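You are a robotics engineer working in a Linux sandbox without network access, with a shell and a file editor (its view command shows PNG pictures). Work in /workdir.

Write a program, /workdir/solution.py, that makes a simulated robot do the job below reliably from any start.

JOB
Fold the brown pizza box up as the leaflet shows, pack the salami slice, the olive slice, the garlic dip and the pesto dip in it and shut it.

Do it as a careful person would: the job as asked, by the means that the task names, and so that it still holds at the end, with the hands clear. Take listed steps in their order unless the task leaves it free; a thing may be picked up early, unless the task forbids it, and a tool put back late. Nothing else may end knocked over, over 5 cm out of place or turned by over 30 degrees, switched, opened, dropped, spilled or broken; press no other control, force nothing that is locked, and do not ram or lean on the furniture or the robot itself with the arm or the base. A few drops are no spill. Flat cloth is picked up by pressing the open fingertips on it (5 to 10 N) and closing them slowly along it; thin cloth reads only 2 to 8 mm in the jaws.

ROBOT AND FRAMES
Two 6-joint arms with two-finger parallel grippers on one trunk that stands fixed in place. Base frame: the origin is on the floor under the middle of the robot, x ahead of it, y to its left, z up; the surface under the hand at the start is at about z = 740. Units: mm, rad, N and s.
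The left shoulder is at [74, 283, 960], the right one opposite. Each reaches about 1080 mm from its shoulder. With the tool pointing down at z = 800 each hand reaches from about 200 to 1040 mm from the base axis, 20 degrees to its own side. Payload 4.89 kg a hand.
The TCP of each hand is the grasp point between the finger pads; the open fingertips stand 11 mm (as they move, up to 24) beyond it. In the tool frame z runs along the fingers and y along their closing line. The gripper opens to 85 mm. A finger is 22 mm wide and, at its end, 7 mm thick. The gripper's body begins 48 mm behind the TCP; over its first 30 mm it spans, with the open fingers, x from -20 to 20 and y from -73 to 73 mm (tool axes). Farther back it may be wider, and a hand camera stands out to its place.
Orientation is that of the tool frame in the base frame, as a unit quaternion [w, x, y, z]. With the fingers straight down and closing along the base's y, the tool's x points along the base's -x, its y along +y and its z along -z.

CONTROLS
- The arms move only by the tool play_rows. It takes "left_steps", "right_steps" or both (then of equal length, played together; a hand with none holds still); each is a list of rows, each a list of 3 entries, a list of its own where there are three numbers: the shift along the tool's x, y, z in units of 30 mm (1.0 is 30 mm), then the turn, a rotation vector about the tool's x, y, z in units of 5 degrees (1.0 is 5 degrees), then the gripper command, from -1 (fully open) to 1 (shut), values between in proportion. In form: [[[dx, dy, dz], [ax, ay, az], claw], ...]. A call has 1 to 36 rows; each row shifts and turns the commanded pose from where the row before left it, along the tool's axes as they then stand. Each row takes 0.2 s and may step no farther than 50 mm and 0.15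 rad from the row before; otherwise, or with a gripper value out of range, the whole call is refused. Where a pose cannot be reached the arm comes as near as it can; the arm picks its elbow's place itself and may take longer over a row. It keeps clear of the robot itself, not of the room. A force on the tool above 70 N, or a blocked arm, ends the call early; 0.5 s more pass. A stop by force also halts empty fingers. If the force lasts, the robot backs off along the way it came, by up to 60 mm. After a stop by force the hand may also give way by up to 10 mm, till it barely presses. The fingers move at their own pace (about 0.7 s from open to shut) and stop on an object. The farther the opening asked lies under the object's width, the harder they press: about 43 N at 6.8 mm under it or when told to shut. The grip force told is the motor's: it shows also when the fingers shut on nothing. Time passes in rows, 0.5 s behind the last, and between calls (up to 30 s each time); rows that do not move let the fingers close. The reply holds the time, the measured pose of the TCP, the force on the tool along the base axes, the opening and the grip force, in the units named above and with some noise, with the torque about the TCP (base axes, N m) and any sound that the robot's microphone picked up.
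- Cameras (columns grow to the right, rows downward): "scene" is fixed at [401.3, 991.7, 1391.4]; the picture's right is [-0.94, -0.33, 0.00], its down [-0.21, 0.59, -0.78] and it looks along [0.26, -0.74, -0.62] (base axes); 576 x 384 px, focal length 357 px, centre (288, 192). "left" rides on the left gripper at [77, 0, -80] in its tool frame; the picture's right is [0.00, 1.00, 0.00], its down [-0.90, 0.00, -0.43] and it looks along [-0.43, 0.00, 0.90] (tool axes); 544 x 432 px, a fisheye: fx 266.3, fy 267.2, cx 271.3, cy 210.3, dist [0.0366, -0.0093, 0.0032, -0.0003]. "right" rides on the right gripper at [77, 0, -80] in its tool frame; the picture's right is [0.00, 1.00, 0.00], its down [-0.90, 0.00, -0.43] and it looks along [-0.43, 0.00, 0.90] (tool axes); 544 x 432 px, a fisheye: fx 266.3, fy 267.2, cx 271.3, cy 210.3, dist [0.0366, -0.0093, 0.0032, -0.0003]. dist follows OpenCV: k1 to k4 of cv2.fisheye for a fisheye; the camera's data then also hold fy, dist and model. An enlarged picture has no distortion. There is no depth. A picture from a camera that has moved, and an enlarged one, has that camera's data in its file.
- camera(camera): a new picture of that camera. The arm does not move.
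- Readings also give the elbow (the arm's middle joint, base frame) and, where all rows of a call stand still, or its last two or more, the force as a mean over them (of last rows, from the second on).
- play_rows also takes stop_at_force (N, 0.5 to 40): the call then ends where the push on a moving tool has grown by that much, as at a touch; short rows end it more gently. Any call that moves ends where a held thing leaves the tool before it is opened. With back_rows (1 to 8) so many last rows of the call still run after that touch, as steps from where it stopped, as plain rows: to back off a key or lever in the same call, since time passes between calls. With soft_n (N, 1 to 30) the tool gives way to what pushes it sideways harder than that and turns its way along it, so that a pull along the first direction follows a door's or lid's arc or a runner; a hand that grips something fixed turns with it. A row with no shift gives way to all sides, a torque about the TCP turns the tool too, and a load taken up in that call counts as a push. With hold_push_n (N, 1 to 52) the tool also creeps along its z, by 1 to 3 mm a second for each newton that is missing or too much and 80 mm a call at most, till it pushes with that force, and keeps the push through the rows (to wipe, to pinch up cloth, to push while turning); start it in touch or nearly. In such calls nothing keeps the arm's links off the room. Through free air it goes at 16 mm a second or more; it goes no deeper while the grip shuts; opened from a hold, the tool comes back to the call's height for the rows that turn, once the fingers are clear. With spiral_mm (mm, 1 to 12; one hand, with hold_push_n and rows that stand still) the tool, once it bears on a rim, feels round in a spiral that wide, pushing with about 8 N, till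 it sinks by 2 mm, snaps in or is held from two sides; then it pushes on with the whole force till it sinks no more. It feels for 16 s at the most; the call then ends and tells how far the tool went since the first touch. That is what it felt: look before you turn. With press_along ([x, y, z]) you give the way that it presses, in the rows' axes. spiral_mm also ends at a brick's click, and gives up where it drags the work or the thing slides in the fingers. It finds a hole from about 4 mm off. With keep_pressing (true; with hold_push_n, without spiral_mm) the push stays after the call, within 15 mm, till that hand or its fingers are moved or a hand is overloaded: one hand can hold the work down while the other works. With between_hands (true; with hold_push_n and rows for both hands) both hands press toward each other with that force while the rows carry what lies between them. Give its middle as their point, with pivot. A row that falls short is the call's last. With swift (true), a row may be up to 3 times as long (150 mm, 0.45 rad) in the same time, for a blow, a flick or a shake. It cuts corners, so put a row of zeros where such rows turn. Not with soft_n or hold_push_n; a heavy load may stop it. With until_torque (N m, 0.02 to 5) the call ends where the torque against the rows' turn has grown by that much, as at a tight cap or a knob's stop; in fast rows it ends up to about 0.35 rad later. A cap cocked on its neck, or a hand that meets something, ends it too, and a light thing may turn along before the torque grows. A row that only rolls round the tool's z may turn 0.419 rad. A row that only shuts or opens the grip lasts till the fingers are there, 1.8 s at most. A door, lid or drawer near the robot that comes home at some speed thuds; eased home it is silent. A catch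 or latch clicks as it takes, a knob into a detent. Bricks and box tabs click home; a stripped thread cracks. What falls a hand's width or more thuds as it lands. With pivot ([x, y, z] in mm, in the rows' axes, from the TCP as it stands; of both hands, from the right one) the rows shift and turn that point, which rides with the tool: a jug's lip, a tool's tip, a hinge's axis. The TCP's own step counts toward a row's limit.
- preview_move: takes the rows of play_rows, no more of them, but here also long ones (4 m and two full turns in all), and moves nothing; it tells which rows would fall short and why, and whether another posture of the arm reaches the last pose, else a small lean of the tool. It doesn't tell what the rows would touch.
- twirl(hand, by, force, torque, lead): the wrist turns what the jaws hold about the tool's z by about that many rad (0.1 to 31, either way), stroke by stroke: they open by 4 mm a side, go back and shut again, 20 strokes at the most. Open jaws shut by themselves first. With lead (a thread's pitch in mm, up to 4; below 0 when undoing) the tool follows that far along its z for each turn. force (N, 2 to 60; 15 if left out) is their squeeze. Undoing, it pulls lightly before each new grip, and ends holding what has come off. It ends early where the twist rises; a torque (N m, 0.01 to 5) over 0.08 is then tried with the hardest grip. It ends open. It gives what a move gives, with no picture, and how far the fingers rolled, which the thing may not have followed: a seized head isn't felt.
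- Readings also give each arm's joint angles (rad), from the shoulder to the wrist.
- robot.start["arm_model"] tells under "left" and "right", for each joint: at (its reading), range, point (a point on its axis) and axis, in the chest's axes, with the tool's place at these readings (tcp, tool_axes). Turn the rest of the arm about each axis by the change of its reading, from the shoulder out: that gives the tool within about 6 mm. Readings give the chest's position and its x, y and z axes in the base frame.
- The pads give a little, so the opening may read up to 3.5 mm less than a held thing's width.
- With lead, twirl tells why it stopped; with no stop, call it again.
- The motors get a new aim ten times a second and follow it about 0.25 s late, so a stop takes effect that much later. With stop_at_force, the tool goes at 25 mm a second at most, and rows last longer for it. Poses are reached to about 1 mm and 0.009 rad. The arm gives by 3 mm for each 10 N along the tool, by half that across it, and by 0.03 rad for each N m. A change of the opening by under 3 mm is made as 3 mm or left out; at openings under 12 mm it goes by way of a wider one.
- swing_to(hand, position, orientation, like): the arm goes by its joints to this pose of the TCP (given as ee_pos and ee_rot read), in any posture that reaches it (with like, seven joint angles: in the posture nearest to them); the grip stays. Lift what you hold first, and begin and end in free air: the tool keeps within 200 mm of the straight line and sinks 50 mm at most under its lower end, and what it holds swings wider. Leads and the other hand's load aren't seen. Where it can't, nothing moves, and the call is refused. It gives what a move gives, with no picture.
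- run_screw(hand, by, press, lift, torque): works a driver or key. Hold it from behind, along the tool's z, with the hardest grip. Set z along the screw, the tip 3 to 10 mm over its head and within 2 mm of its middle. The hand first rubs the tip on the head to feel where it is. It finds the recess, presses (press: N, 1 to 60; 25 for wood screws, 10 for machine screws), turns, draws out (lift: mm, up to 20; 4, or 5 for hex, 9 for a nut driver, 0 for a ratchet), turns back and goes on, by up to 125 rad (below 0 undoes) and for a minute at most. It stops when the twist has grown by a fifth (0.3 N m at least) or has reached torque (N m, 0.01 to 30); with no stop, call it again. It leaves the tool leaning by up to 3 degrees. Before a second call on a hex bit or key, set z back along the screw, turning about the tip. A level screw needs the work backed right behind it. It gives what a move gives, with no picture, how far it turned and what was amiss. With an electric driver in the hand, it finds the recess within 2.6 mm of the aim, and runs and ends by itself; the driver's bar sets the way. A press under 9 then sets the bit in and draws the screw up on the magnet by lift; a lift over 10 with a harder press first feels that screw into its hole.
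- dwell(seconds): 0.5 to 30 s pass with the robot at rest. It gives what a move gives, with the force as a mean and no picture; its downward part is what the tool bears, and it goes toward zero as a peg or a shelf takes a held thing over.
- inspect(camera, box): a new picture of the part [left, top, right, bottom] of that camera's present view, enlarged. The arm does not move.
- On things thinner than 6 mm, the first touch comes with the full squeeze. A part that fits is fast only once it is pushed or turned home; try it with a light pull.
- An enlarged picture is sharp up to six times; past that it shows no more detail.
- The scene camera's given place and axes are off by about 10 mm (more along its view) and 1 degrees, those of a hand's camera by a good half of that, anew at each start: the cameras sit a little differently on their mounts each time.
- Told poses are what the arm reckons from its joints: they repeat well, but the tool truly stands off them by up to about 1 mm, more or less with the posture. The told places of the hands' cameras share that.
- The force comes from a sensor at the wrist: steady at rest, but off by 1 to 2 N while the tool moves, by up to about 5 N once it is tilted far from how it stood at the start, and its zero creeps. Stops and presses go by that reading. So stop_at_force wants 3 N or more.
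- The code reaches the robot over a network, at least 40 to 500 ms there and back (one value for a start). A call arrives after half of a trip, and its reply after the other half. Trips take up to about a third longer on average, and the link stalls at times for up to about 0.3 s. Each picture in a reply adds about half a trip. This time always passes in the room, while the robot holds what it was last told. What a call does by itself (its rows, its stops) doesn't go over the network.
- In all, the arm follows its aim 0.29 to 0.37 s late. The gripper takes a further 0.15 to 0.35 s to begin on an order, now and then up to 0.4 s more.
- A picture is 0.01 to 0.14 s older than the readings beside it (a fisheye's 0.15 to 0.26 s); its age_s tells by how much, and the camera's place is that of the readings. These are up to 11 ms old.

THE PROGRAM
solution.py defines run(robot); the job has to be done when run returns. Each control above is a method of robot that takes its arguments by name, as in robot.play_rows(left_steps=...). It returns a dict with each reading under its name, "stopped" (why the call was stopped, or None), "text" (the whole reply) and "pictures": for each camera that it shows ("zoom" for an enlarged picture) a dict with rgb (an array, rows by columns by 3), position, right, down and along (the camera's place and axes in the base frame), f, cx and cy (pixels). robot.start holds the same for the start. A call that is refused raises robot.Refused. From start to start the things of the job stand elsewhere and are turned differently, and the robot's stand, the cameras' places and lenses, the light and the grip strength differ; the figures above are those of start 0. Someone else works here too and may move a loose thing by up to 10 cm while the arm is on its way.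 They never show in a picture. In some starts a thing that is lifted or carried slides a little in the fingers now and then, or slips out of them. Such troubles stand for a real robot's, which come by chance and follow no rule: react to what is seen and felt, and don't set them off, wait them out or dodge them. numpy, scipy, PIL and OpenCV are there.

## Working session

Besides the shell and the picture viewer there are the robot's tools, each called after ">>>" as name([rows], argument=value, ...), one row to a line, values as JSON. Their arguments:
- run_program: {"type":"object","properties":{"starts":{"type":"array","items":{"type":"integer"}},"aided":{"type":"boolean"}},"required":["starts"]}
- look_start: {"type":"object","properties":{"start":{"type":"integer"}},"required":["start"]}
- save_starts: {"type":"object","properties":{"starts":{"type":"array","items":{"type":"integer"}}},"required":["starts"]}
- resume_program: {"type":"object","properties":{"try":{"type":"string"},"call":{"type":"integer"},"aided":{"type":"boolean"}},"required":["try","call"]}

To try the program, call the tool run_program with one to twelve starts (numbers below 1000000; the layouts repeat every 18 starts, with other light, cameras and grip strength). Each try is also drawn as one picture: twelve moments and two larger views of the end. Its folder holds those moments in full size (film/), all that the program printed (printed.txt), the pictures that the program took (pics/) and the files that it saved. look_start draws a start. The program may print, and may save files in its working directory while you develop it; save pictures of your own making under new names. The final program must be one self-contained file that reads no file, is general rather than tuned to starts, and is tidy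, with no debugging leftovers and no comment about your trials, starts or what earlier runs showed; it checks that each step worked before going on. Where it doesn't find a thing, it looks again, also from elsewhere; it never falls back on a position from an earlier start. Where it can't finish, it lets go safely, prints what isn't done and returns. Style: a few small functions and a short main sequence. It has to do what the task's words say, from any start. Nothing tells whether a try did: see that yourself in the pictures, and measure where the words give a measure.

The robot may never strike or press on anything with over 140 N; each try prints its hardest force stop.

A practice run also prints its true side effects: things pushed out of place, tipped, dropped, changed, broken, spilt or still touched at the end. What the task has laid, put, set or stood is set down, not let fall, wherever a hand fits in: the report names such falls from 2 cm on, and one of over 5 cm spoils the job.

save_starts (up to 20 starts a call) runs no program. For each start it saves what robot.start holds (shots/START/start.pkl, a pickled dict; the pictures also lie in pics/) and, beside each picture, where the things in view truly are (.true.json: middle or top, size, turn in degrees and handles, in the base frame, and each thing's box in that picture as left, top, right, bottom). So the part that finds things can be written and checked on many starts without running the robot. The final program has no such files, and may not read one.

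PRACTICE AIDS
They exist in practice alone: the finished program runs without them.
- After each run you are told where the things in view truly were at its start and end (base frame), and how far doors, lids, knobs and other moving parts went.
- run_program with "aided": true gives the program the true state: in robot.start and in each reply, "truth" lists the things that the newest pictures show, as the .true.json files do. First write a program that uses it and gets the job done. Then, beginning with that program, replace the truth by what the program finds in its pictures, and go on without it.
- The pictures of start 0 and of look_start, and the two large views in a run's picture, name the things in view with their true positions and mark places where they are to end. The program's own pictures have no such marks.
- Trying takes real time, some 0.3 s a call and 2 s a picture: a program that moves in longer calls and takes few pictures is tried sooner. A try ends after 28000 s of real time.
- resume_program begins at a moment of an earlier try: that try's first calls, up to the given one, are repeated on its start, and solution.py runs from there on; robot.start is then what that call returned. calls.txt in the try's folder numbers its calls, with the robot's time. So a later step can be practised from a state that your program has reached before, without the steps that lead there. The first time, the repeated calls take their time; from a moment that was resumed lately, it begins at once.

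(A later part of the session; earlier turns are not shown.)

>>> run_program(starts=[154,155,156,157,158,159,160,161], aided=true)

```text
start 154: the program ran to its end; ended at 901 s after 341 calls; force stops 0; side effects: none; picture: runs/091_start154/film.png
truly, at the start (base frame, mm): brown pizza box middle [634.0, 182.0, 741.0], turned 9.0 degrees; salami slice middle [797.0, -111.0, 760.0], turned 109.0 degrees; brown pizza box inside top [634.0, 184.0, 743.0], turned 9.0 degrees; olive slice middle [719.0, -137.0, 760.0], turned 109.0 degrees; garlic dip middle [652.0, -197.0, 763.0], turned 109.0 degrees; pesto dip middle [592.0, -144.0, 763.0], turned 109.0 degrees; soap valve middle [598.0, -305.0, 752.0], turned -90.0 degrees; pump piston middle [698.0, -330.0, 754.0], turned -90.0 degrees; pump spring middle [628.0, -375.0, 753.0], turned -90.0 degrees; brown pizza box back wall middle [616.0, 303.0, 741.0], turned to -0.0 degrees (shut 90.0, open 0.0); bristle head middle [528.0, -375.0, 759.0], turned -90.0 degrees; serving board middle [702.0, -143.0, 745.0], turned 109.0 degrees; brown pizza box right back ear middle [731.0, 320.0, 741.0], turned to 0.0 degrees (shut 90.0, open 0.0); brown pizza box right side middle [749.0, 200.0, 741.0], turned to 0.0 degrees (shut 90.0, open 0.0); leaflet middle [907.0, 246.0, 885.0], turned -88.0 degrees; brown pizza box left back ear middle [501.0, 285.0, 741.0], turned to 0.0 degrees (shut 90.0, open 0.0)
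truly, at the end (base frame, mm): brown pizza box middle [659.0, 172.0, 741.0], turned 14.0 degrees; salami slice middle [645.0, 135.0, 753.0], turned 15.0 degrees; brown pizza box inside top [658.0, 173.0, 743.0], turned 14.0 degrees; olive slice middle [626.0, 207.0, 753.0], turned 15.0 degrees; garlic dip middle [720.0, 154.0, 756.0], turned 103.0 degrees; pesto dip middle [698.0, 224.0, 756.0], turned 96.0 degrees; brown pizza box wall top middle [682.0, 81.0, 792.0], turned to 86.7 degrees (shut 90.0, open 0.0); brown pizza box lid flap middle [680.0, 89.0, 772.0], turned to 87.3 degrees (shut 90.0, open 0.0); brown pizza box front wall middle [683.0, 78.0, 767.0], turned to 89.4 degrees (shut 90.0, open 0.0); brown pizza box inner wall middle [681.0, 85.0, 767.0], turned to 92.5 degrees (shut 90.0, open 0.0); brown pizza box lid middle [657.0, 179.0, 792.0], turned to 92.3 degrees (shut 90.0, open 0.0); brown pizza box right lid wing middle [741.0, 197.0, 772.0], turned to 92.5 degrees (shut 90.0, open 0.0); brown pizza box right side middle [747.0, 194.0, 767.0], turned to 90.5 degrees (shut 90.0, open 0.0); brown pizza box left lid wing middle [574.0, 154.0, 772.0], turned to 92.1 degrees (shut 90.0, open 0.0); brown pizza box left side middle [570.0, 149.0, 767.0], turned to 90.0 degrees (shut 90.0, open 0.0); serving board middle [702.0, -143.0, 745.0], turned 109.0 degrees
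truly, parts that move: brown pizza box back wall turns from 90 (shut) to 0 (open) degrees: -0 at the start, -0.1 to 90.5 on the way, 87.5 at the end; brown pizza box right back ear turns from 90 (shut) to 0 (open) degrees: 0 at the start, -6.7 to 144.4 on the way, 89.5 at the end; brown pizza box right side turns from 90 (shut) to 0 (open) degrees: 0 at the start, 0 to 137.8 on the way, 90.5 at the end; brown pizza box left back ear turns from 90 (shut) to 0 (open) degrees: 0 at the start, -11 to 143.3 on the way, 89.4 at the end; brown pizza box left side turns from 90 (shut) to 0 (open) degrees: -0 at the start, -0 to 139.9 on the way, 90 at the end; brown pizza box lid turns from 90 (shut) to 0 (open) degrees: -0 at the start, -0.4 to 92.3 on the way, 92.3 at the end; brown pizza box left lid wing turns from 90 (shut) to 0 (open) degrees: 0 at the start, 0 to 154.7 on the way, 92.1 at the end; brown pizza box right lid wing turns from 90 (shut) to 0 (open) degrees: 0 at the start, 0 to 155.4 on the way, 92.5 at the end

start 155: the program ran to its end; ended at 863 s after 329 calls; force stops 0; side effects: none; picture: runs/091_start155/film.png
truly, at the start (base frame, mm): brown pizza box middle [745.0, 135.0, 741.0], turned 14.0 degrees; salami slice middle [935.0, -212.0, 760.0], turned 78.0 degrees; brown pizza box inside top [744.0, 136.0, 743.0], turned 14.0 degrees; olive slice middle [854.0, -195.0, 760.0], turned 78.0 degrees; garlic dip middle [766.0, -212.0, 763.0], turned 78.0 degrees; pesto dip middle [742.0, -135.0, 763.0], turned 78.0 degrees; soap valve middle [698.0, -355.0, 752.0], turned -90.0 degrees; brown pizza box left back ear middle [603.0, 225.0, 741.0], turned to 0.0 degrees (shut 90.0, open 0.0); pump piston middle [798.0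, -380.0, 754.0], turned -90.0 degrees; brown pizza box left side middle [631.0, 107.0, 741.0], turned to 0.0 degrees (shut 90.0, open 0.0); pump spring middle [728.0, -425.0, 753.0], turned -90.0 degrees; bristle head middle [628.0, -425.0, 759.0], turned -90.0 degrees; serving board middle [837.0, -191.0, 745.0], turned 78.0 degrees; brown pizza box left lid wing middle [584.0, 344.0, 741.0], turned to 0.0 degrees (shut 90.0, open 0.0); brown pizza box back wall middle [716.0, 253.0, 741.0], turned to -0.0 degrees (shut 90.0, open 0.0); brown pizza box left front ear middle [660.0, -12.0, 741.0], turned to -0.0 degrees (shut 90.0, open 0.0)
truly, at the end (base frame, mm): brown pizza box middle [719.0, 141.0, 741.0], turned 19.0 degrees; salami slice middle [707.0, 103.0, 753.0], turned 20.0 degrees; brown pizza box inside top [719.0, 142.0, 743.0], turned 19.0 degrees; olive slice middle [682.0, 170.0, 753.0], turned 20.0 degrees; garlic dip middle [779.0, 128.0, 756.0], turned 106.0 degrees; pesto dip middle [754.0, 196.0, 756.0], turned 74.0 degrees; brown pizza box wall top middle [750.0, 53.0, 792.0], turned to 87.0 degrees (shut 90.0, open 0.0); brown pizza box lid flap middle [747.0, 60.0, 772.0], turned to 87.4 degrees (shut 90.0, open 0.0); brown pizza box front wall middle [751.0, 49.0, 767.0], turned to 89.4 degrees (shut 90.0, open 0.0); brown pizza box inner wall middle [749.0, 56.0, 767.0], turned to 92.1 degrees (shut 90.0, open 0.0); brown pizza box lid middle [717.0, 148.0, 792.0], turned to 92.2 degrees (shut 90.0, open 0.0); brown pizza box right lid wing middle [799.0, 173.0, 772.0], turned to 94.6 degrees (shut 90.0, open 0.0); brown pizza box right side middle [805.0, 171.0, 767.0], turned to 90.9 degrees (shut 90.0, open 0.0); brown pizza box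 left lid wing middle [638.0, 116.0, 772.0], turned to 95.8 degrees (shut 90.0, open 0.0); brown pizza box left side middle [633.0, 111.0, 767.0], turned to 90.2 degrees (shut 90.0, open 0.0); serving board middle [837.0, -191.0, 745.0], turned 78.0 degrees
truly, parts that move: brown pizza box left back ear turns from 90 (shut) to 0 (open) degrees: 0 at the start, -7.9 to 144 on the way, 89.5 at the end; brown pizza box left side turns from 90 (shut) to 0 (open) degrees: 0 at the start, 0 to 138.4 on the way, 90.2 at the end; brown pizza box left lid wing turns from 90 (shut) to 0 (open) degrees: 0 at the start, 0 to 160.8 on the way, 95.8 at the end; brown pizza box back wall turns from 90 (shut) to 0 (open) degrees: -0 at the start, -0 to 90.5 on the way, 87.5 at the end; brown pizza box left front ear turns from 90 (shut) to 0 (open) degrees: -0 at the start, -8 to 138 on the way, 89.6 at the end; brown pizza box right back ear turns from 90 (shut) to 0 (open) degrees: 0 at the start, -7.3 to 145.5 on the way, 89.5 at the end; brown pizza box right side turns from 90 (shut) to 0 (open) degrees: 0 at the start, 0 to 138.1 on the way, 90.9 at the end; brown pizza box lid turns from 90 (shut) to 0 (open) degrees: 0 at the start, -0.8 to 92.2 on the way, 92.2 at the end

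start 156: the program ran to its end; ended at 934 s after 315 calls; force stops 0; side effects: none; picture: runs/091_start156/film.png
truly, at the start (base frame, mm): brown pizza box middle [814.0, 304.0, 741.0], turned 33.0 degrees; salami slice middle [791.0, -80.0, 760.0], turned -78.0 degrees; brown pizza box inside top [813.0, 306.0, 743.0], turned 33.0 degrees; olive slice middle [871.0, -64.0, 760.0], turned -78.0 degrees; garlic dip middle [946.0, -13.0, 763.0], turned -78.0 degrees; pesto dip middle [999.0, -74.0, 763.0], turned -78.0 degrees; brown pizza box left back ear middle [651.0, 343.0, 741.0], turned to 0.0 degrees (shut 90.0, open 0.0); brown pizza box left side middle [716.0, 241.0, 741.0], turned to 0.0 degrees (shut 90.0, open 0.0); brown pizza box back wall middle [748.0, 407.0, 741.0], turned to -0.0 degrees (shut 90.0, open 0.0); brown pizza box left lid wing middle [593.0, 449.0, 741.0], turned to 0.0 degrees (shut 90.0, open 0.0); bristle head middle [678.0, -325.0, 759.0], turned -90.0 degrees; soap valve middle [748.0, -255.0, 752.0], turned -90.0 degrees; brown pizza box left front ear middle [783.0, 138.0, 741.0], turned to -0.0 degrees (shut 90.0, open 0.0); brown pizza box lid middle [685.0, 504.0, 741.0], turned to -0.0 degrees (shut 90.0, open 0.0); pump spring middle [778.0, -325.0, 753.0], turned -90.0 degrees; brown pizza box front wall middle [881.0, 202.0, 741.0], turned to -0.0 degrees (shut 90.0, open 0.0)
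truly, at the end (base frame, mm): brown pizza box middle [756.0, 157.0, 741.0], turned 21.0 degrees; salami slice middle [744.0, 120.0, 753.0], turned -159.0 degrees; brown pizza box inside top [755.0, 158.0, 743.0], turned 21.0 degrees; olive slice middle [718.0, 187.0, 753.0], turned -158.0 degrees; garlic dip middle [816.0, 147.0, 756.0], turned -82.0 degrees; pesto dip middle [790.0, 215.0, 756.0], turned -79.0 degrees; brown pizza box wall top middle [789.0, 69.0, 792.0], turned to 86.9 degrees (shut 90.0, open 0.0); brown pizza box lid flap middle [786.0, 77.0, 772.0], turned to 87.3 degrees (shut 90.0, open 0.0); brown pizza box front wall middle [790.0, 66.0, 767.0], turned to 89.4 degrees (shut 90.0, open 0.0); brown pizza box inner wall middle [787.0, 73.0, 767.0], turned to 92.2 degrees (shut 90.0, open 0.0); brown pizza box lid middle [753.0, 163.0, 792.0], turned to 92.3 degrees (shut 90.0, open 0.0); serving board middle [889.0, -60.0, 745.0], turned -78.0 degrees; brown pizza box right lid wing middle [835.0, 190.0, 772.0], turned to 94.3 degrees (shut 90.0, open 0.0); brown pizza box right side middle [842.0, 189.0, 767.0], turned to 90.0 degrees (shut 90.0, open 0.0); brown pizza box left lid wing middle [674.0, 130.0, 772.0], turned to 93.1 degrees (shut 90.0, open 0.0); brown pizza box left side middle [670.0, 125.0, 767.0], turned to 90.3 degrees (shut 90.0, open 0.0)
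truly, parts that move: brown pizza box left back ear turns from 90 (shut) to 0 (open) degrees: 0 at the start, -9.5 to 144.3 on the way, 89.5 at the end; brown pizza box left side turns from 90 (shut) to 0 (open) degrees: 0 at the start, 0 to 139.2 on the way, 90.3 at the end; brown pizza box back wall turns from 90 (shut) to 0 (open) degrees: -0 at the start, -0.1 to 90.5 on the way, 87.5 at the end; brown pizza box left lid wing turns from 90 (shut) to 0 (open) degrees: 0 at the start, 0 to 156 on the way, 93.1 at the end; brown pizza box left front ear turns from 90 (shut) to 0 (open) degrees: -0 at the start, -9.6 to 139.8 on the way, 89.6 at the end; brown pizza box lid turns from 90 (shut) to 0 (open) degrees: -0 at the start, -0.6 to 92.3 on the way, 92.3 at the end; brown pizza box front wall turns from 90 (shut) to 0 (open) degrees: -0 at the start, -0.2 to 90.6 on the way, 89.4 at the end; brown pizza box right back ear turns from 90 (shut) to 0 (open) degrees: 0 at the start, -4.7 to 144 on the way, 89.4 at the end

start 157: the program ran to its end; ended at 880 s after 311 calls; force stops 0; side effects: none; picture: runs/091_start157/film.png
truly, at the start (base frame, mm): brown pizza box middle [695.0, 209.0, 741.0], turned 14.0 degrees; salami slice middle [739.0, -192.0, 760.0], turned -62.0 degrees; brown pizza box inside top [695.0, 211.0, 743.0], turned 14.0 degrees; olive slice middle [811.0, -153.0, 760.0], turned -62.0 degrees; garlic dip middle [868.0, -83.0, 763.0], turned -62.0 degrees; pesto dip middle [936.0, -126.0, 763.0], turned -62.0 degrees; soap valve middle [648.0, -305.0, 752.0], turned -90.0 degrees; pump spring middle [678.0, -375.0, 753.0], turned -90.0 degrees; pump piston middle [748.0, -330.0, 754.0], turned -90.0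 degrees; bristle head middle [578.0, -375.0, 759.0], turned -90.0 degrees; serving board middle [827.0, -145.0, 745.0], turned -62.0 degrees; brush stand middle [658.0, -490.0, 751.0], turned -90.0 degrees; brown pizza box left back ear middle [553.0, 299.0, 741.0], turned to 0.0 degrees (shut 90.0, open 0.0); brown pizza box back wall middle [666.0, 328.0, 741.0], turned to -0.0 degrees (shut 90.0, open 0.0); brown pizza box left lid wing middle [534.0, 418.0, 741.0], turned to 0.0 degrees (shut 90.0, open 0.0); brown pizza box left side middle [582.0, 181.0, 741.0], turned to 0.0 degrees (shut 90.0, open 0.0)
truly, at the end (base frame, mm): brown pizza box middle [661.0, 157.0, 741.0], turned 17.0 degrees; salami slice middle [648.0, 119.0, 753.0], turned 17.0 degrees; brown pizza box inside top [661.0, 159.0, 743.0], turned 17.0 degrees; olive slice middle [625.0, 189.0, 753.0], turned 17.0 degrees; garlic dip middle [721.0, 140.0, 756.0], turned -67.0 degrees; pesto dip middle [699.0, 210.0, 756.0], turned -63.0 degrees; brown pizza box wall top middle [688.0, 67.0, 792.0], turned to 87.6 degrees (shut 90.0, open 0.0); brown pizza box lid flap middle [686.0, 75.0, 771.0], turned to 87.1 degrees (shut 90.0, open 0.0); brown pizza box front wall middle [689.0, 64.0, 767.0], turned to 89.4 degrees (shut 90.0, open 0.0); brown pizza box inner wall middle [687.0, 71.0, 767.0], turned to 91.6 degrees (shut 90.0, open 0.0); brown pizza box lid middle [659.0, 164.0, 791.0], turned to 92.5 degrees (shut 90.0, open 0.0); brown pizza box right lid wing middle [742.0, 185.0, 772.0], turned to 94.0 degrees (shut 90.0, open 0.0); brown pizza box right side middle [749.0, 184.0, 767.0], turned to 90.3 degrees (shut 90.0, open 0.0); brown pizza box left lid wing middle [578.0,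 136.0, 772.0], turned to 93.9 degrees (shut 90.0, open 0.0); brown pizza box left side middle [574.0, 130.0, 767.0], turned to 90.3 degrees (shut 90.0, open 0.0); serving board middle [827.0, -145.0, 745.0], turned -62.0 degrees
truly, parts that move: brown pizza box left back ear turns from 90 (shut) to 0 (open) degrees: 0 at the start, -7.9 to 143.9 on the way, 89.5 at the end; brown pizza box back wall turns from 90 (shut) to 0 (open) degrees: -0 at the start, -0 to 90.5 on the way, 87.5 at the end; brown pizza box left lid wing turns from 90 (shut) to 0 (open) degrees: 0 at the start, -0.1 to 157.6 on the way, 93.9 at the end; brown pizza box left side turns from 90 (shut) to 0 (open) degrees: 0 at the start, 0 to 138.4 on the way, 90.3 at the end; brown pizza box right back ear turns from 90 (shut) to 0 (open) degrees: 0 at the start, -5.8 to 144.3 on the way, 89.5 at the end; brown pizza box lid turns from 90 (shut) to 0 (open) degrees: 0 at the start, -0.4 to 92.5 on the way, 92.5 at the end; brown pizza box right side turns from 90 (shut) to 0 (open) degrees: 0 at the start, 0 to 137.4 on the way, 90.3 at the end; brown pizza box right lid wing turns from 90 (shut) to 0 (open) degrees: 0 at the start, 0 to 157.8 on the way, 94 at the end

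start 158: the program ran to its end; ended at 809 s after 297 calls; force stops 0; side effects: none; picture: runs/091_start158/film.png
truly, at the start (base frame, mm): brown pizza box middle [681.0, 118.0, 741.0], turned 3.0 degrees; salami slice middle [756.0, -167.0, 760.0], turned 175.0 degrees; brown pizza box inside top [681.0, 120.0, 743.0], turned 3.0 degrees; olive slice middle [749.0, -249.0, 760.0], turned 175.0 degrees; garlic dip middle [776.0, -335.0, 763.0], turned 175.0 degrees; pesto dip middle [703.0, -368.0, 763.0], turned 175.0 degrees; bristle head middle [578.0, -475.0, 759.0], turned -90.0 degrees; soap valve middle [648.0, -405.0, 752.0], turned -90.0 degrees; pump spring middle [678.0, -475.0, 753.0], turned -90.0 degrees; brown pizza box back wall middle [674.0, 240.0, 741.0], turned to -0.0 degrees (shut 90.0, open 0.0); brown pizza box left side middle [564.0, 113.0, 741.0], turned to 0.0 degrees (shut 90.0, open 0.0); pump piston middle [748.0, -430.0, 754.0], turned -90.0 degrees; brown pizza box left back ear middle [558.0, 234.0, 741.0], turned to 0.0 degrees (shut 90.0, open 0.0); brown pizza box right side middle [797.0, 124.0, 741.0], turned to 0.0 degrees (shut 90.0, open 0.0); brown pizza box right back ear middle [791.0, 245.0, 741.0], turned to 0.0 degrees (shut 90.0, open 0.0); brush stand middle [658.0, -590.0, 751.0], turned -90.0 degrees
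truly, at the end (base frame, mm): brown pizza box middle [664.0, 155.0, 741.0], turned 17.0 degrees; salami slice middle [650.0, 116.0, 753.0], turned -164.0 degrees; brown pizza box inside top [663.0, 156.0, 743.0], turned 17.0 degrees; olive slice middle [630.0, 187.0, 753.0], turned -163.0 degrees; garlic dip middle [724.0, 139.0, 756.0], turned -175.0 degrees; pesto dip middle [700.0, 209.0, 756.0], turned -174.0 degrees; brown pizza box wall top middle [691.0, 65.0, 792.0], turned to 87.5 degrees (shut 90.0, open 0.0); brown pizza box lid flap middle [688.0, 73.0, 771.0], turned to 87.3 degrees (shut 90.0, open 0.0); brown pizza box front wall middle [692.0, 62.0, 767.0], turned to 89.4 degrees (shut 90.0, open 0.0); brown pizza box inner wall middle [690.0, 69.0, 767.0], turned to 91.6 degrees (shut 90.0, open 0.0); brown pizza box lid middle [662.0, 162.0, 792.0], turned to 92.4 degrees (shut 90.0, open 0.0); brown pizza box right lid wing middle [744.0, 183.0, 772.0], turned to 95.3 degrees (shut 90.0, open 0.0); brown pizza box right side middle [751.0, 181.0, 767.0], turned to 90.1 degrees (shut 90.0, open 0.0); brown pizza box left lid wing middle [580.0, 133.0, 772.0], turned to 93.6 degrees (shut 90.0, open 0.0); brown pizza box left side middle [576.0, 128.0, 767.0], turned to 91.0 degrees (shut 90.0, open 0.0); leaflet middle [964.0, 124.0, 885.0], turned -88.0 degrees
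truly, parts that move: brown pizza box back wall turns from 90 (shut) to 0 (open) degrees: -0 at the start, -0 to 90.5 on the way, 87.5 at the end; brown pizza box left side turns from 90 (shut) to 0 (open) degrees: 0 at the start, 0 to 139.8 on the way, 91 at the end; brown pizza box left back ear turns from 90 (shut) to 0 (open) degrees: 0 at the start, -10.7 to 146.5 on the way, 89.5 at the end; brown pizza box right side turns from 90 (shut) to 0 (open) degrees: 0 at the start, 0 to 138.6 on the way, 90.1 at the end; brown pizza box right back ear turns from 90 (shut) to 0 (open) degrees: 0 at the start, -8.3 to 143.8 on the way, 89.5 at the end; brown pizza box lid turns from 90 (shut) to 0 (open) degrees: 0 at the start, -0.4 to 92.4 on the way, 92.4 at the end; brown pizza box left lid wing turns from 90 (shut) to 0 (open) degrees: 0 at the start, -0.2 to 156.8 on the way, 93.6 at the end; brown pizza box right lid wing turns from 90 (shut) to 0 (open) degrees: 0 at the start, 0 to 160 on the way, 95.3 at the end

start 159: the program ran to its end; ended at 867 s after 326 calls; force stops 0; side effects: none; picture: runs/091_start159/film.png
truly, at the start (base frame, mm): brown pizza box middle [813.0, 68.0, 741.0], turned 19.0 degrees; salami slice middle [1025.0, -189.0, 760.0], turned 114.0 degrees; brown pizza box inside top [812.0, 70.0, 743.0], turned 19.0 degrees; olive slice middle [950.0, -223.0, 760.0], turned 114.0 degrees; garlic dip middle [889.0, -289.0, 763.0], turned 114.0 degrees; pesto dip middle [824.0, -241.0, 763.0], turned 114.0 degrees; brown pizza box left back ear middle [663.0, 144.0, 741.0], turned to 0.0 degrees (shut 90.0, open 0.0); brown pizza box left side middle [702.0, 30.0, 741.0], turned to 0.0 degrees (shut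 90.0, open 0.0); brown pizza box left lid wing middle [633.0, 261.0, 741.0], turned to 0.0 degrees (shut 90.0, open 0.0); brown pizza box back wall middle [773.0, 183.0, 741.0], turned to -0.0 degrees (shut 90.0, open 0.0); brown pizza box left front ear middle [742.0, -86.0, 741.0], turned to -0.0 degrees (shut 90.0, open 0.0); brown pizza box lid middle [735.0, 293.0, 741.0], turned to 0.0 degrees (shut 90.0, open 0.0); soap valve middle [748.0, -405.0, 752.0], turned -90.0 degrees; bristle head middle [678.0, -475.0, 759.0], turned -90.0 degrees; brown pizza box front wall middle [852.0, -47.0, 741.0], turned to -0.0 degrees (shut 90.0, open 0.0); pump spring middle [778.0, -475.0, 753.0], turned -90.0 degrees
truly, at the end (base frame, mm): brown pizza box middle [761.0, 135.0, 741.0], turned 20.0 degrees; salami slice middle [750.0, 97.0, 753.0], turned -160.0 degrees; brown pizza box inside top [760.0, 137.0, 743.0], turned 20.0 degrees; olive slice middle [724.0, 166.0, 753.0], turned -160.0 degrees; garlic dip middle [821.0, 123.0, 756.0], turned 125.0 degrees; pesto dip middle [795.0, 192.0, 756.0], turned 121.0 degrees; brown pizza box wall top middle [793.0, 47.0, 792.0], turned to 87.4 degrees (shut 90.0, open 0.0); brown pizza box lid flap middle [790.0, 55.0, 772.0], turned to 87.4 degrees (shut 90.0, open 0.0); brown pizza box front wall middle [794.0, 44.0, 767.0], turned to 89.4 degrees (shut 90.0, open 0.0); brown pizza box inner wall middle [792.0, 51.0, 767.0], turned to 91.7 degrees (shut 90.0, open 0.0); brown pizza box lid middle [758.0, 142.0, 792.0], turned to 92.3 degrees (shut 90.0, open 0.0); brown pizza box right lid wing middle [841.0, 169.0, 772.0], turned to 91.3 degrees (shut 90.0, open 0.0); brown pizza box right side middle [847.0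, 167.0, 767.0], turned to 89.8 degrees (shut 90.0, open 0.0); brown pizza box left lid wing middle [679.0, 109.0, 772.0], turned to 93.1 degrees (shut 90.0, open 0.0); brown pizza box left side middle [675.0, 103.0, 767.0], turned to 90.2 degrees (shut 90.0, open 0.0); leaflet middle [1078.0, 127.0, 885.0], turned -90.0 degrees
truly, parts that move: brown pizza box left back ear turns from 90 (shut) to 0 (open) degrees: 0 at the start, -7 to 143.4 on the way, 89.5 at the end; brown pizza box left side turns from 90 (shut) to 0 (open) degrees: 0 at the start, 0 to 138 on the way, 90.2 at the end; brown pizza box left lid wing turns from 90 (shut) to 0 (open) degrees: 0 at the start, 0 to 156.4 on the way, 93.1 at the end; brown pizza box back wall turns from 90 (shut) to 0 (open) degrees: -0 at the start, -0 to 90.5 on the way, 87.5 at the end; brown pizza box left front ear turns from 90 (shut) to 0 (open) degrees: -0 at the start, -7 to 139.4 on the way, 89.6 at the end; brown pizza box lid turns from 90 (shut) to 0 (open) degrees: 0 at the start, -0.5 to 92.3 on the way, 92.3 at the end; brown pizza box front wall turns from 90 (shut) to 0 (open) degrees: -0 at the start, -0.1 to 90.6 on the way, 89.4 at the end; brown pizza box right back ear turns from 90 (shut) to 0 (open) degrees: 0 at the start, -8.4 to 143.2 on the way, 89.4 at the end

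start 160: the program ran to its end; ended at 51 s after 29 calls; force stops 0; side effects: none; picture: runs/091_start160/film.png
truly, at the start (base frame, mm): brown pizza box middle [747.0, 290.0, 741.0], turned 4.0 degrees; salami slice middle [700.0, -41.0, 760.0], turned -100.0 degrees; brown pizza box inside top [747.0, 291.0, 743.0], turned 4.0 degrees; olive slice middle [781.0, -56.0, 760.0], turned -100.0 degrees; garlic dip middle [869.0, -35.0, 763.0], turned -100.0 degrees; pesto dip middle [896.0, -111.0, 763.0], turned -100.0 degrees; brown pizza box left back ear middle [622.0, 402.0, 741.0], turned to 0.0 degrees (shut 90.0, open 0.0); brown pizza box back wall middle [738.0, 411.0, 741.0], turned to -0.0 degrees (shut 90.0, open 0.0); soap valve middle [648.0, -255.0, 752.0], turned -90.0 degrees; brown pizza box left side middle [631.0, 281.0, 741.0], turned to 0.0 degrees (shut 90.0, open 0.0); brown pizza box left lid wing middle [624.0, 523.0, 741.0], turned to 0.0 degrees (shut 90.0, open 0.0); bristle head middle [578.0, -325.0, 759.0], turned -90.0 degrees; brown pizza box lid middle [730.0, 527.0, 741.0], turned to 0.0 degrees (shut 90.0, open 0.0); pump spring middle [678.0, -325.0, 753.0], turned -90.0 degrees; brown pizza box right back ear middle [855.0, 419.0, 741.0], turned to 0.0 degrees (shut 90.0, open 0.0); pump piston middle [748.0, -280.0, 754.0], turned -90.0 degrees
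truly, at the end (base frame, mm): brown pizza box middle [617.0, 334.0, 742.0], turned 10.0 degrees; salami slice middle [700.0, -41.0, 760.0], turned -100.0 degrees; brown pizza box inside top [617.0, 336.0, 743.0], turned 10.0 degrees; olive slice middle [781.0, -56.0, 760.0], turned -100.0 degrees; garlic dip middle [869.0, -35.0, 763.0], turned -100.0 degrees; pesto dip middle [896.0, -111.0, 763.0], turned -100.0 degrees; brown pizza box left side middle [502.0, 313.0, 741.0], turned to -1.5 degrees (shut 90.0, open 0.0); brown pizza box left front ear middle [524.0, 193.0, 740.0], turned to -1.1 degrees (shut 90.0, open 0.0); brown pizza box left back ear middle [481.0, 433.0, 741.0], turned to 0.1 degrees (shut 90.0, open 0.0); brown pizza box left lid wing middle [469.0, 553.0, 741.0], turned to -1.0 degrees (shut 90.0, open 0.0); brown pizza box lid middle [575.0, 569.0, 741.0], turned to -0.0 degrees (shut 90.0, open 0.0); brown pizza box front wall middle [639.0, 214.0, 742.0], turned to -0.0 degrees (shut 90.0, open 0.0); brown pizza box wall top middle [644.0, 186.0, 742.0], turned to 0.5 degrees (shut 90.0, open 0.0); brown pizza box lid flap middle [555.0, 679.0, 742.0], turned to 0.4 degrees (shut 90.0, open 0.0); brown pizza box inner wall middle [649.0, 159.0, 742.0], turned to 0.0 degrees (shut 90.0, open 0.0); brown pizza box back wall middle [596.0, 454.0, 741.0], turned to 0.0 degrees (shut 90.0, open 0.0)
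truly, parts that move: brown pizza box left back ear turns from 90 (shut) to 0 (open) degrees: 0 at the start, 0 to 0.1 on the way, 0.1 at the end; brown pizza box back wall turns from 90 (shut) to 0 (open) degrees: -0 at the start, -0 to -0 on the way, 0 at the end; brown pizza box left side turns from 90 (shut) to 0 (open) degrees: 0 at the start, -1.5 to 0 on the way, -1.5 at the end; brown pizza box left lid wing turns from 90 (shut) to 0 (open) degrees: 0 at the start, -1 to 0 on the way, -1 at the end; brown pizza box lid turns from 90 (shut) to 0 (open) degrees: 0 at the start, 0 to 0 on the way, -0 at the end; brown pizza box right back ear turns from 90 (shut) to 0 (open) degrees: 0 at the start, 0 to 0 on the way, -0 at the end; brown pizza box right side turns from 90 (shut) to 0 (open) degrees: 0 at the start, 0 to 0 on the way, -0 at the end; brown pizza box right lid wing turns from 90 (shut) to 0 (open) degrees: 0 at the start, 0 to 0.1 on the way, 0.1 at the end
Stopped, as the box is not to be seen in the shape that it should have. Not done: placing the blank, folding the tray, folding the lid, packing the food, shutting the box

start 161: the program ran to its end; ended at 898 s after 324 calls; force stops 0; side effects: none; picture: runs/091_start161/film.png
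truly, at the start (base frame, mm): brown pizza box middle [636.0, 145.0, 741.0], turned -10.0 degrees; salami slice middle [616.0, -226.0, 760.0], turned -75.0 degrees; brown pizza box inside top [636.0, 147.0, 743.0], turned -10.0 degrees; olive slice middle [696.0, -205.0, 760.0], turned -75.0 degrees; garlic dip middle [767.0, -150.0, 763.0], turned -75.0 degrees; pesto dip middle [823.0, -207.0, 763.0], turned -75.0 degrees; brown pizza box back wall middle [658.0, 265.0, 741.0], turned to -0.0 degrees (shut 90.0, open 0.0); brown pizza box right back ear middle [772.0, 244.0, 741.0], turned to 0.0 degrees (shut 90.0, open 0.0); brown pizza box lid middle [679.0, 380.0, 741.0], turned to 0.0 degrees (shut 90.0, open 0.0); brown pizza box right lid wing middle [784.0, 364.0, 741.0], turned to 0.0 degrees (shut 90.0, open 0.0); brown pizza box right side middle [751.0, 124.0, 741.0], turned to 0.0 degrees (shut 90.0, open 0.0); soap valve middle [598.0, -405.0, 752.0], turned -90.0 degrees; brown pizza box left back ear middle [543.0, 285.0, 741.0], turned to 0.0 degrees (shut 90.0, open 0.0); leaflet middle [927.0, 120.0, 885.0], turned -90.0 degrees; bristle head middle [528.0, -475.0, 759.0], turned -90.0 degrees; brown pizza box left lid wing middle [575.0, 402.0, 741.0], turned to 0.0 degrees (shut 90.0, open 0.0)
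truly, at the end (base frame, mm): brown pizza box middle [658.0, 169.0, 741.0], turned 14.0 degrees; salami slice middle [642.0, 131.0, 753.0], turned -166.0 degrees; brown pizza box inside top [657.0, 171.0, 743.0], turned 14.0 degrees; olive slice middle [625.0, 204.0, 753.0], turned -165.0 degrees; garlic dip middle [716.0, 151.0, 756.0], turned -82.0 degrees; pesto dip middle [698.0, 223.0, 756.0], turned -76.0 degrees; brown pizza box wall top middle [681.0, 78.0, 792.0], turned to 86.5 degrees (shut 90.0, open 0.0); brown pizza box lid flap middle [679.0, 86.0, 771.0], turned to 87.3 degrees (shut 90.0, open 0.0); brown pizza box front wall middle [682.0, 75.0, 767.0], turned to 89.4 degrees (shut 90.0, open 0.0); brown pizza box inner wall middle [680.0, 82.0, 767.0], turned to 92.6 degrees (shut 90.0, open 0.0); brown pizza box lid middle [656.0, 176.0, 792.0], turned to 92.4 degrees (shut 90.0, open 0.0); brown pizza box right lid wing middle [740.0, 194.0, 772.0], turned to 94.2 degrees (shut 90.0, open 0.0); brown pizza box right side middle [746.0, 192.0, 767.0], turned to 89.8 degrees (shut 90.0, open 0.0); brown pizza box left lid wing middle [574.0, 151.0, 772.0], turned to 93.7 degrees (shut 90.0, open 0.0); brown pizza box left side middle [569.0, 146.0, 767.0], turned to 90.6 degrees (shut 90.0, open 0.0); leaflet middle [927.0, 120.0, 885.0], turned -90.0 degrees
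truly, parts that move: brown pizza box back wall turns from 90 (shut) to 0 (open) degrees: -0 at the start, -0.1 to 90.5 on the way, 87.5 at the end; brown pizza box right back ear turns from 90 (shut) to 0 (open) degrees: 0 at the start, -5.9 to 143.6 on the way, 89.4 at the end; brown pizza box lid turns from 90 (shut) to 0 (open) degrees: 0 at the start, -0.5 to 92.4 on the way, 92.4 at the end; brown pizza box right lid wing turns from 90 (shut) to 0 (open) degrees: 0 at the start, 0 to 158.2 on the way, 94.2 at the end; brown pizza box right side turns from 90 (shut) to 0 (open) degrees: 0 at the start, 0 to 137.5 on the way, 89.8 at the end; brown pizza box left back ear turns from 90 (shut) to 0 (open) degrees: 0 at the start, -8.6 to 145.4 on the way, 89.5 at the end; brown pizza box left lid wing turns from 90 (shut) to 0 (open) degrees: 0 at the start, -0.1 to 157.2 on the way, 93.7 at the end; brown pizza box left side turns from 90 (shut) to 0 (open) degrees: 0 at the start, 0 to 138.7 on the way, 90.6 at the end
```

```bash
cd /workdir && ls runs | tail -12 && cat runs/091_start160/log.txt | cut -c1-220 | head -80; ls runs/091_start160 runs/091_start160/pics; cat runs/091_start160/calls.txt | cut -c1-160
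```

```text
087_start149
088_start149
089_start153
090_start153
091_start154
091_start155
091_start156
091_start157
091_start158
091_start159
091_start160
091_start161
1 find_blank l (653.6 393.2 334.4) d (0.1 -0.3 -0.1) F (0.1 0.2 0.0) op 85.1 0.0 | (0.0 -0.3 0.1) 
2 CAL 610 True err (1.1 -3.3 0.7) [ 0.1  -1.83  4.35  0.06  0.02  0.01]
3 calibrate l (-10.0 89.8 259.8) d (-0.0 -0.2 -0.2) F (-0.2 0.4 0.1) op 85.1 0.1 | (0.5 0.1 -0.2) 
4 T (747.1 289.7 4.0) 
5 calibrate l (-0.4 170.3 219.8) d (-0.4 0.3 -0.2) F (0.3 -0.2 0.1) op 85.1 0.1 | (0.1 0.1 -0.3) 
6 T (747.0 289.7 4.0) 
7 calibrate l (0.9 -0.5 220.0) d (0.9 -0.5 0.0) F (0.0 0.5 0.2) op 85.1 0.0 | (0.2 0.2 -0.2) 
8 T (747.0 289.7 4.1) 
8 CAL 1226 True err (0.4 -0.0 0.1) [ 5.35 -3.05  4.06 -0.06 -0.28  0.49]
8 CAL 1219 True err (0.1 -0.2 -0.1) [ 5.29 -3.25  4.06 -0.09 -0.34  0.66]
8 EDGE (287.1 117.5)
9 drag l (-30.3 200.0 57.5) d (-0.3 -0.0 0.0) F (-0.2 0.6 0.1) op 0.0 18.7 | (0.6 -0.2 0.0) 
10 drag l (-30.3 199.7 26.6) d (0.0 0.0 0.0) F (0.6 0.3 1.1) op 0.0 13.7 | (0.2 -0.2 0.0) TOUCH
11 drag r (-70.0 -131.4 55.3) d (0.2 0.4 0.1) F (0.5 -1.4 -1.2) op 0.0 17.5 | (0.1 0.5 0.5) 
12 drag r (-70.2 -131.2 29.2) d (0.0 0.0 0.0) F (1.2 -1.1 0.5) op 0.0 13.4 | (0.1 0.3 0.6) TOUCH
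13 drag l (-366.1 292.3 143.5) d (-0.4 0.1 0.8) F (0.5 -0.3 -0.7) op 0.0 19.0 | (1.0 -1.1 -1.1) 
14 look l (10.4 150.0 220.7) d (0.4 0.0 0.7) F (-0.1 0.4 -0.5) op 84.9 0.0 | (1.4 -1.3 -0.8) 
15 T (617.0 334.0 10.1) 
15 FIT - False -267 err (-272.6 241.4 -0.2) dev () [-257, -522, -267]
16 look l (-40.3 174.8 229.7) d (-0.3 -0.2 -0.3) F (0.6 0.0 0.1) op 84.9 0.1 | (1.2 -1.3 -1.2) 
17 T (617.0 334.0 10.1) 
17 FIT - False -242 err (-243.1 -239.3 -2.5) dev () [-232, -469, -242]
18 look l (-10.0 200.3 269.5) d (-0.0 0.3 -0.5) F (0.1 0.0 -0.2) op 84.9 0.0 | (1.0 -1.2 -0.8) 
19 T (617.0 334.0 10.1) 
19 FIT - False -236 err (-228.5 -235.4 -10.1) dev () [-236, -508, -236]
20 set_jaws l (-10.0 200.3 269.5) d (0.0 0.0 0.0) F (0.0 0.0 -0.3) op 84.9 0.0 | (1.0 -1.4 -0.7) 
21 dwell (0.1 -0.1 -0.3) (0.9 -1.5 -0.8)
22 let_go l (-10.5 200.0 309.6) d (-0.5 -0.3 0.1) F (0.6 -0.2 -0.4) op 84.9 0.0 | (0.9 -1.0 -0.7) 
23 let_go l (-10.1 200.2 350.2) d (-0.1 -0.1 0.7) F (-0.3 -0.1 0.0) op 84.9 0.1 | (1.0 -1.0 -0.7) 
24 let_go l (-10.0 200.4 350.0) d (0.1 0.2 -0.2) F (0.1 -0.3 -0.1) op 84.9 0.0 | (0.8 -1.3 -0.4) 
25 set_jaws r (-69.4 -130.5 145.0) d (0.8 0.8 -0.2) F (0.9 -1.2 -0.6) op 14.7 0.1 | (0.1 -0.1 -0.1) 
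26 dwell (0.3 -0.3 -0.1) (1.3 -1.4 -1.1)
27 let_go r (-86.8 -133.6 181.1) d (0.1 0.8 -0.3) F (0.7 -0.5 -0.9) op 14.7 0.1 | (0.0 -0.2 -0.1) 
28 let_go r (-86.5 -133.6 220.7) d (0.4 0.8 -0.7) F (0.9 -1.0 -0.4) op 14.7 0.1 | (0.3 -0.2 0.0) 
29 let_go r (-86.5 -133.6 221.1) d (0.0 0.0 0.4) F (1.0 -1.0 -0.4) op 14.7 0.2 | (0.3 0.0 -0.1) 
runs/091_start160:
calls.txt
film
film.png
log.txt
pics
printed.txt
shots.pkl
solution.py

runs/091_start160/pics:
000_left.json
000_left.png
000_right.json
000_right.png
000_scene.json
000_scene.png
002_left.json
002_left.png
004_left.json
004_left.png
007_left.json
007_left.png
010_left.json
010_left.png
020_left.json
020_left.png
022_left.json
022_left.png
025_left.json
025_left.png
1 1.3 s play_rows
2 1.4 s camera
3 3.6 s play_rows
4 3.7 s camera
5 7.5 s play_rows
6 7.5 s camera
7 13.7 s play_rows
8 13.8 s camera
9 17.5 s play_rows
10 19.8 s play_rows
11 22.9 s play_rows
12 25.0 s play_rows
13 30.0 s play_rows
14 33.7 s play_rows
15 33.8 s camera
16 36.3 s play_rows
17 36.4 s camera
18 39.7 s play_rows
19 39.7 s camera
20 42.0 s play_rows
21 43.1 s dwell
22 44.0 s play_rows
23 44.9 s play_rows
24 45.9 s play_rows
25 47.2 s play_rows
26 48.3 s dwell
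27 49.2 s play_rows
28 50.1 s play_rows
29 51.1 s play_rows
```

```bash
cd /workdir && wc -l src/*.py && cat src/c_look.py
```

```text
  193 src/a_base.py
  224 src/b_model.py
   74 src/b_see.py
   83 src/b_truth.py
  156 src/c_look.py
  529 src/c_steps.py
   13 src/exp.py
   38 src/z_bad.py
    9 src/z_exp.py
   67 src/z_log.py
   30 src/z_p1.py
   15 src/z_probe.py
 1431 total

# ---------------------------------------------------------------- looking and holding

def toward(hand):
    return 1 if hand == LEFT else -1


def view(x, y, z, roll=0, lean=0):
    return vec(x, y, z), rot('z', roll) @ rot('y', -lean) @ DOWN, OPEN


def park(bot, hand):
    bot.rise(hand, 170)
    bot.go(hand, (vec(-80, 230 * toward(hand), 200), *bot.pose(hand)[1:]))


def has_load(bot, hand):
    """Whether the jaws press on something; soft food pushes back little more than the reading wavers."""
    for _ in range(3):
        if bot.last[hand + '_grasp_force'] > .45:
            return True
        bot.dwell(.5)
    return False


def set_down(bot, hand, level):
    """Lowers a hand to a level, or until what it holds is borne; a first touch high above it is tried again."""
    for _ in range(2):
        if bot.pose(hand)[0][2] > level + 8:
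            bot.touch(hand, bot.pose(hand)[0][2] - level, 3)


def let_go(bot, hand):
    """Sets down any food that a hand may hold, opens its jaws and takes it away from the work."""
    if hand == RIGHT and DIP.squeeze <= bot.gap[hand] <= SLICE.squeeze:
        set_down(bot, hand, 22)
    bot.set_jaws(hand, min(OPEN, bot.opening(hand) + 15))
    bot.path(hand, [drawn_back(bot.pose(hand), 40)])
    bot.rise(hand, 170)


def look(bot, hand, wanted=None):
    """Finds the box anew, from other places if need be; returns whether it has the wanted folds."""
    wanted, seen = wanted or {}, False
    over_lid = hand == LEFT and 'back wall' in {**bot.folds, **wanted}
    pose = view(35, 110, 300) if over_lid else view(10, 150, 220) if hand == LEFT else view(10, -140, 200)
    if bot.pose(hand)[0][2] < 100:
        bot.rise(hand, 130)
    here, place, folds = bot.pose(hand), bot.place, bot.folds
    way = [moved(here, z=max(0, 270 - here[0][2]))] if over_lid else []
    for x, y, z in (0, 0, 0), (-50, 25, 10), (-20, 50, 50):
        fit = locate(bot.picture(hand, *way, moved(pose, x, y * toward(hand), z)), place, folds, wanted)
        if fit.good:
            bot.place, bot.folds, seen = fit.place, fit.folds, True
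            if all(abs(fit.folds[name] - angle) < 15 for name, angle in wanted.items()):
                return True
        way = []
    if not seen:
        raise Unfinished('the box is not to be seen in the shape that it should have')
    return False


def pin(bot, hand, opening):
    """Pins the base to the table with two spread fingertips, and has the other hand see that they are on it."""
    axes = rot('x', -25 * toward(hand)) @ rot('z', -90 * toward(hand)) @ DOWN
    pose = tips_at(vec(0, 50 if hand == LEFT else -35, 3), axes, opening)
    for _ in range(3):
        place = bot.place
        bot.go(hand, moved(pose, z=100), moved(pose, z=58))
        on_base = bot.touch(hand, 70, 5) and bot.pose(hand)[0][2] < pose[0][2] + 6
        if on_base:
            bot.stay(hand, 5, hold_push_n=45, keep_pressing=True, press_along=(axes.T @ vec(0, 0, -1)).tolist())
        look(bot, RIGHT if hand == LEFT else LEFT)
        if on_base and np.linalg.norm((bot.place - place)[:2]) < 10:
            return
        bot.rise(hand, 170)
    raise Unfinished('the base cannot be held down')


def make_fold(bot, hand, wanted, fold, *arguments):
    """Makes a fold, looks at it with the same hand and makes it again where it has not taken."""
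    for _ in range(3):
        fold(bot, *arguments)
        if look(bot, hand, wanted):
            return
    raise Unfinished(f'the {list(wanted)[-1]} will not stay folded')


# ---------------------------------------------------------------- placing the blank

def find_blank(bot):
    """Looks for the flat blank from where the left hand starts, and from farther out if need be."""
    start = bot.pose(LEFT)
    for x, y in (0, 0), (80, -40), (80, 80):
        picture = bot.picture(LEFT, moved(start, x, y))
        place = seek_box(picture, vec(*picture['position'][:2], 0) + [200, -50, 0], {})
        fit = fit_box([picture], place, {}, calibrate=True)
        if fit.good:
            bot.place = fit.place
            return
    raise Unfinished('the box is not to be seen')


def calibrate(bot, hand, *views):
    """Learns from several views of the flat blank how a camera sits on its hand; returns the first picture."""
    for _ in range(3):
        pictures = [bot.picture(hand, pose) for pose in views]
        fit = fit_box(pictures, bot.place, {}, calibrate=True)
        fit = fit_box([{**picture, 'mount': fit.mount} for picture in pictures], fit.place, {}, calibrate=True)
        if fit.good:
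            bot.place, bot.mount[hand] = fit.place, fit.mount
            return {**pictures[0], 'mount': fit.mount}
        bot.place = seek_box(pictures[-1], bot.place, {})
    raise Unfinished(f'the {hand} camera does not see the blank clearly')


def carried(bot, pose, goal, shares):
    """The poses of a hand that rides on the box while the box goes to the goal."""
    shift, turn = rot('z', -bot.place[2]) @ vec(*(goal - bot.place)[:2], 0), goal[2] - bot.place[2]
    return [(rot('z', turn * s) @ pose[0] + shift * s, rot('z', turn * s) @ pose[1], pose[2]) for s in shares]


def is_at(bot, goal, distance, angle):
    return np.all(np.abs(goal - bot.place) < [distance, distance, angle])


def drag(bot, goal):
    """Slides the flat blank toward a place with one fingertip of each hand."""
    poses = {LEFT: tips_at(vec(-30, 200, 3), rot('z', -90) @ DOWN, 0),
             RIGHT: tips_at(vec(-60, -130, 3), rot('z', 10) @ rot('y', -25) @ DOWN, 0)}
    for hand in HANDS:
        bot.go(hand, moved(poses[hand], z=80), moved(poses[hand], z=30))
        bot.touch(hand, 40, 4)
    rows = {}
    for hand in HANDS:
        way = carried(bot, moved(bot.pose(hand), z=-4), goal, np.r_[0, 0, np.linspace(0, 1, 14), 1])
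        rows[hand] = bot.rows(hand, way + [moved(way[-1], z=z) for z in (10, 40, 80, 120)], 50, .15)
    bot.play(rows)
    bot.place = goal


def place_blank(bot):
    """Brings the blank square to the table's edge, where both hands reach all round it."""
    find_blank(bot)
    picture = calibrate(bot, LEFT, view(-10, 90, 260, -bot.place[2]), view(0, 170, 220, 90), view(0, 0, 220, -90))
    bot.edge, limit = free_table(picture, bot.place)
    goal = vec(bot.edge + 105, max(limit + 238, 140), 0)
    goal -= vec(1, .2, 0) * np.clip(np.linalg.norm(goal[:2] - RIGHT_ARM) - 950, 0, 34)     # the right arm must reach it
    for attempt in range(6):
        if is_at(bot, goal, 6 + attempt, 1.8 + attempt / 4):
            park(bot, LEFT)
            calibrate(bot, RIGHT, view(0, -160, 220, -90), view(-25, -115, 220), view(-80, -55, 220, 90))
            return
        drag(bot, vec(goal[0], max(goal[1], bot.place[1]), 0) if abs(bot.place[2]) > 8 else goal)
        look(bot, LEFT)
    raise Unfinished('the blank cannot be brought within reach')
```

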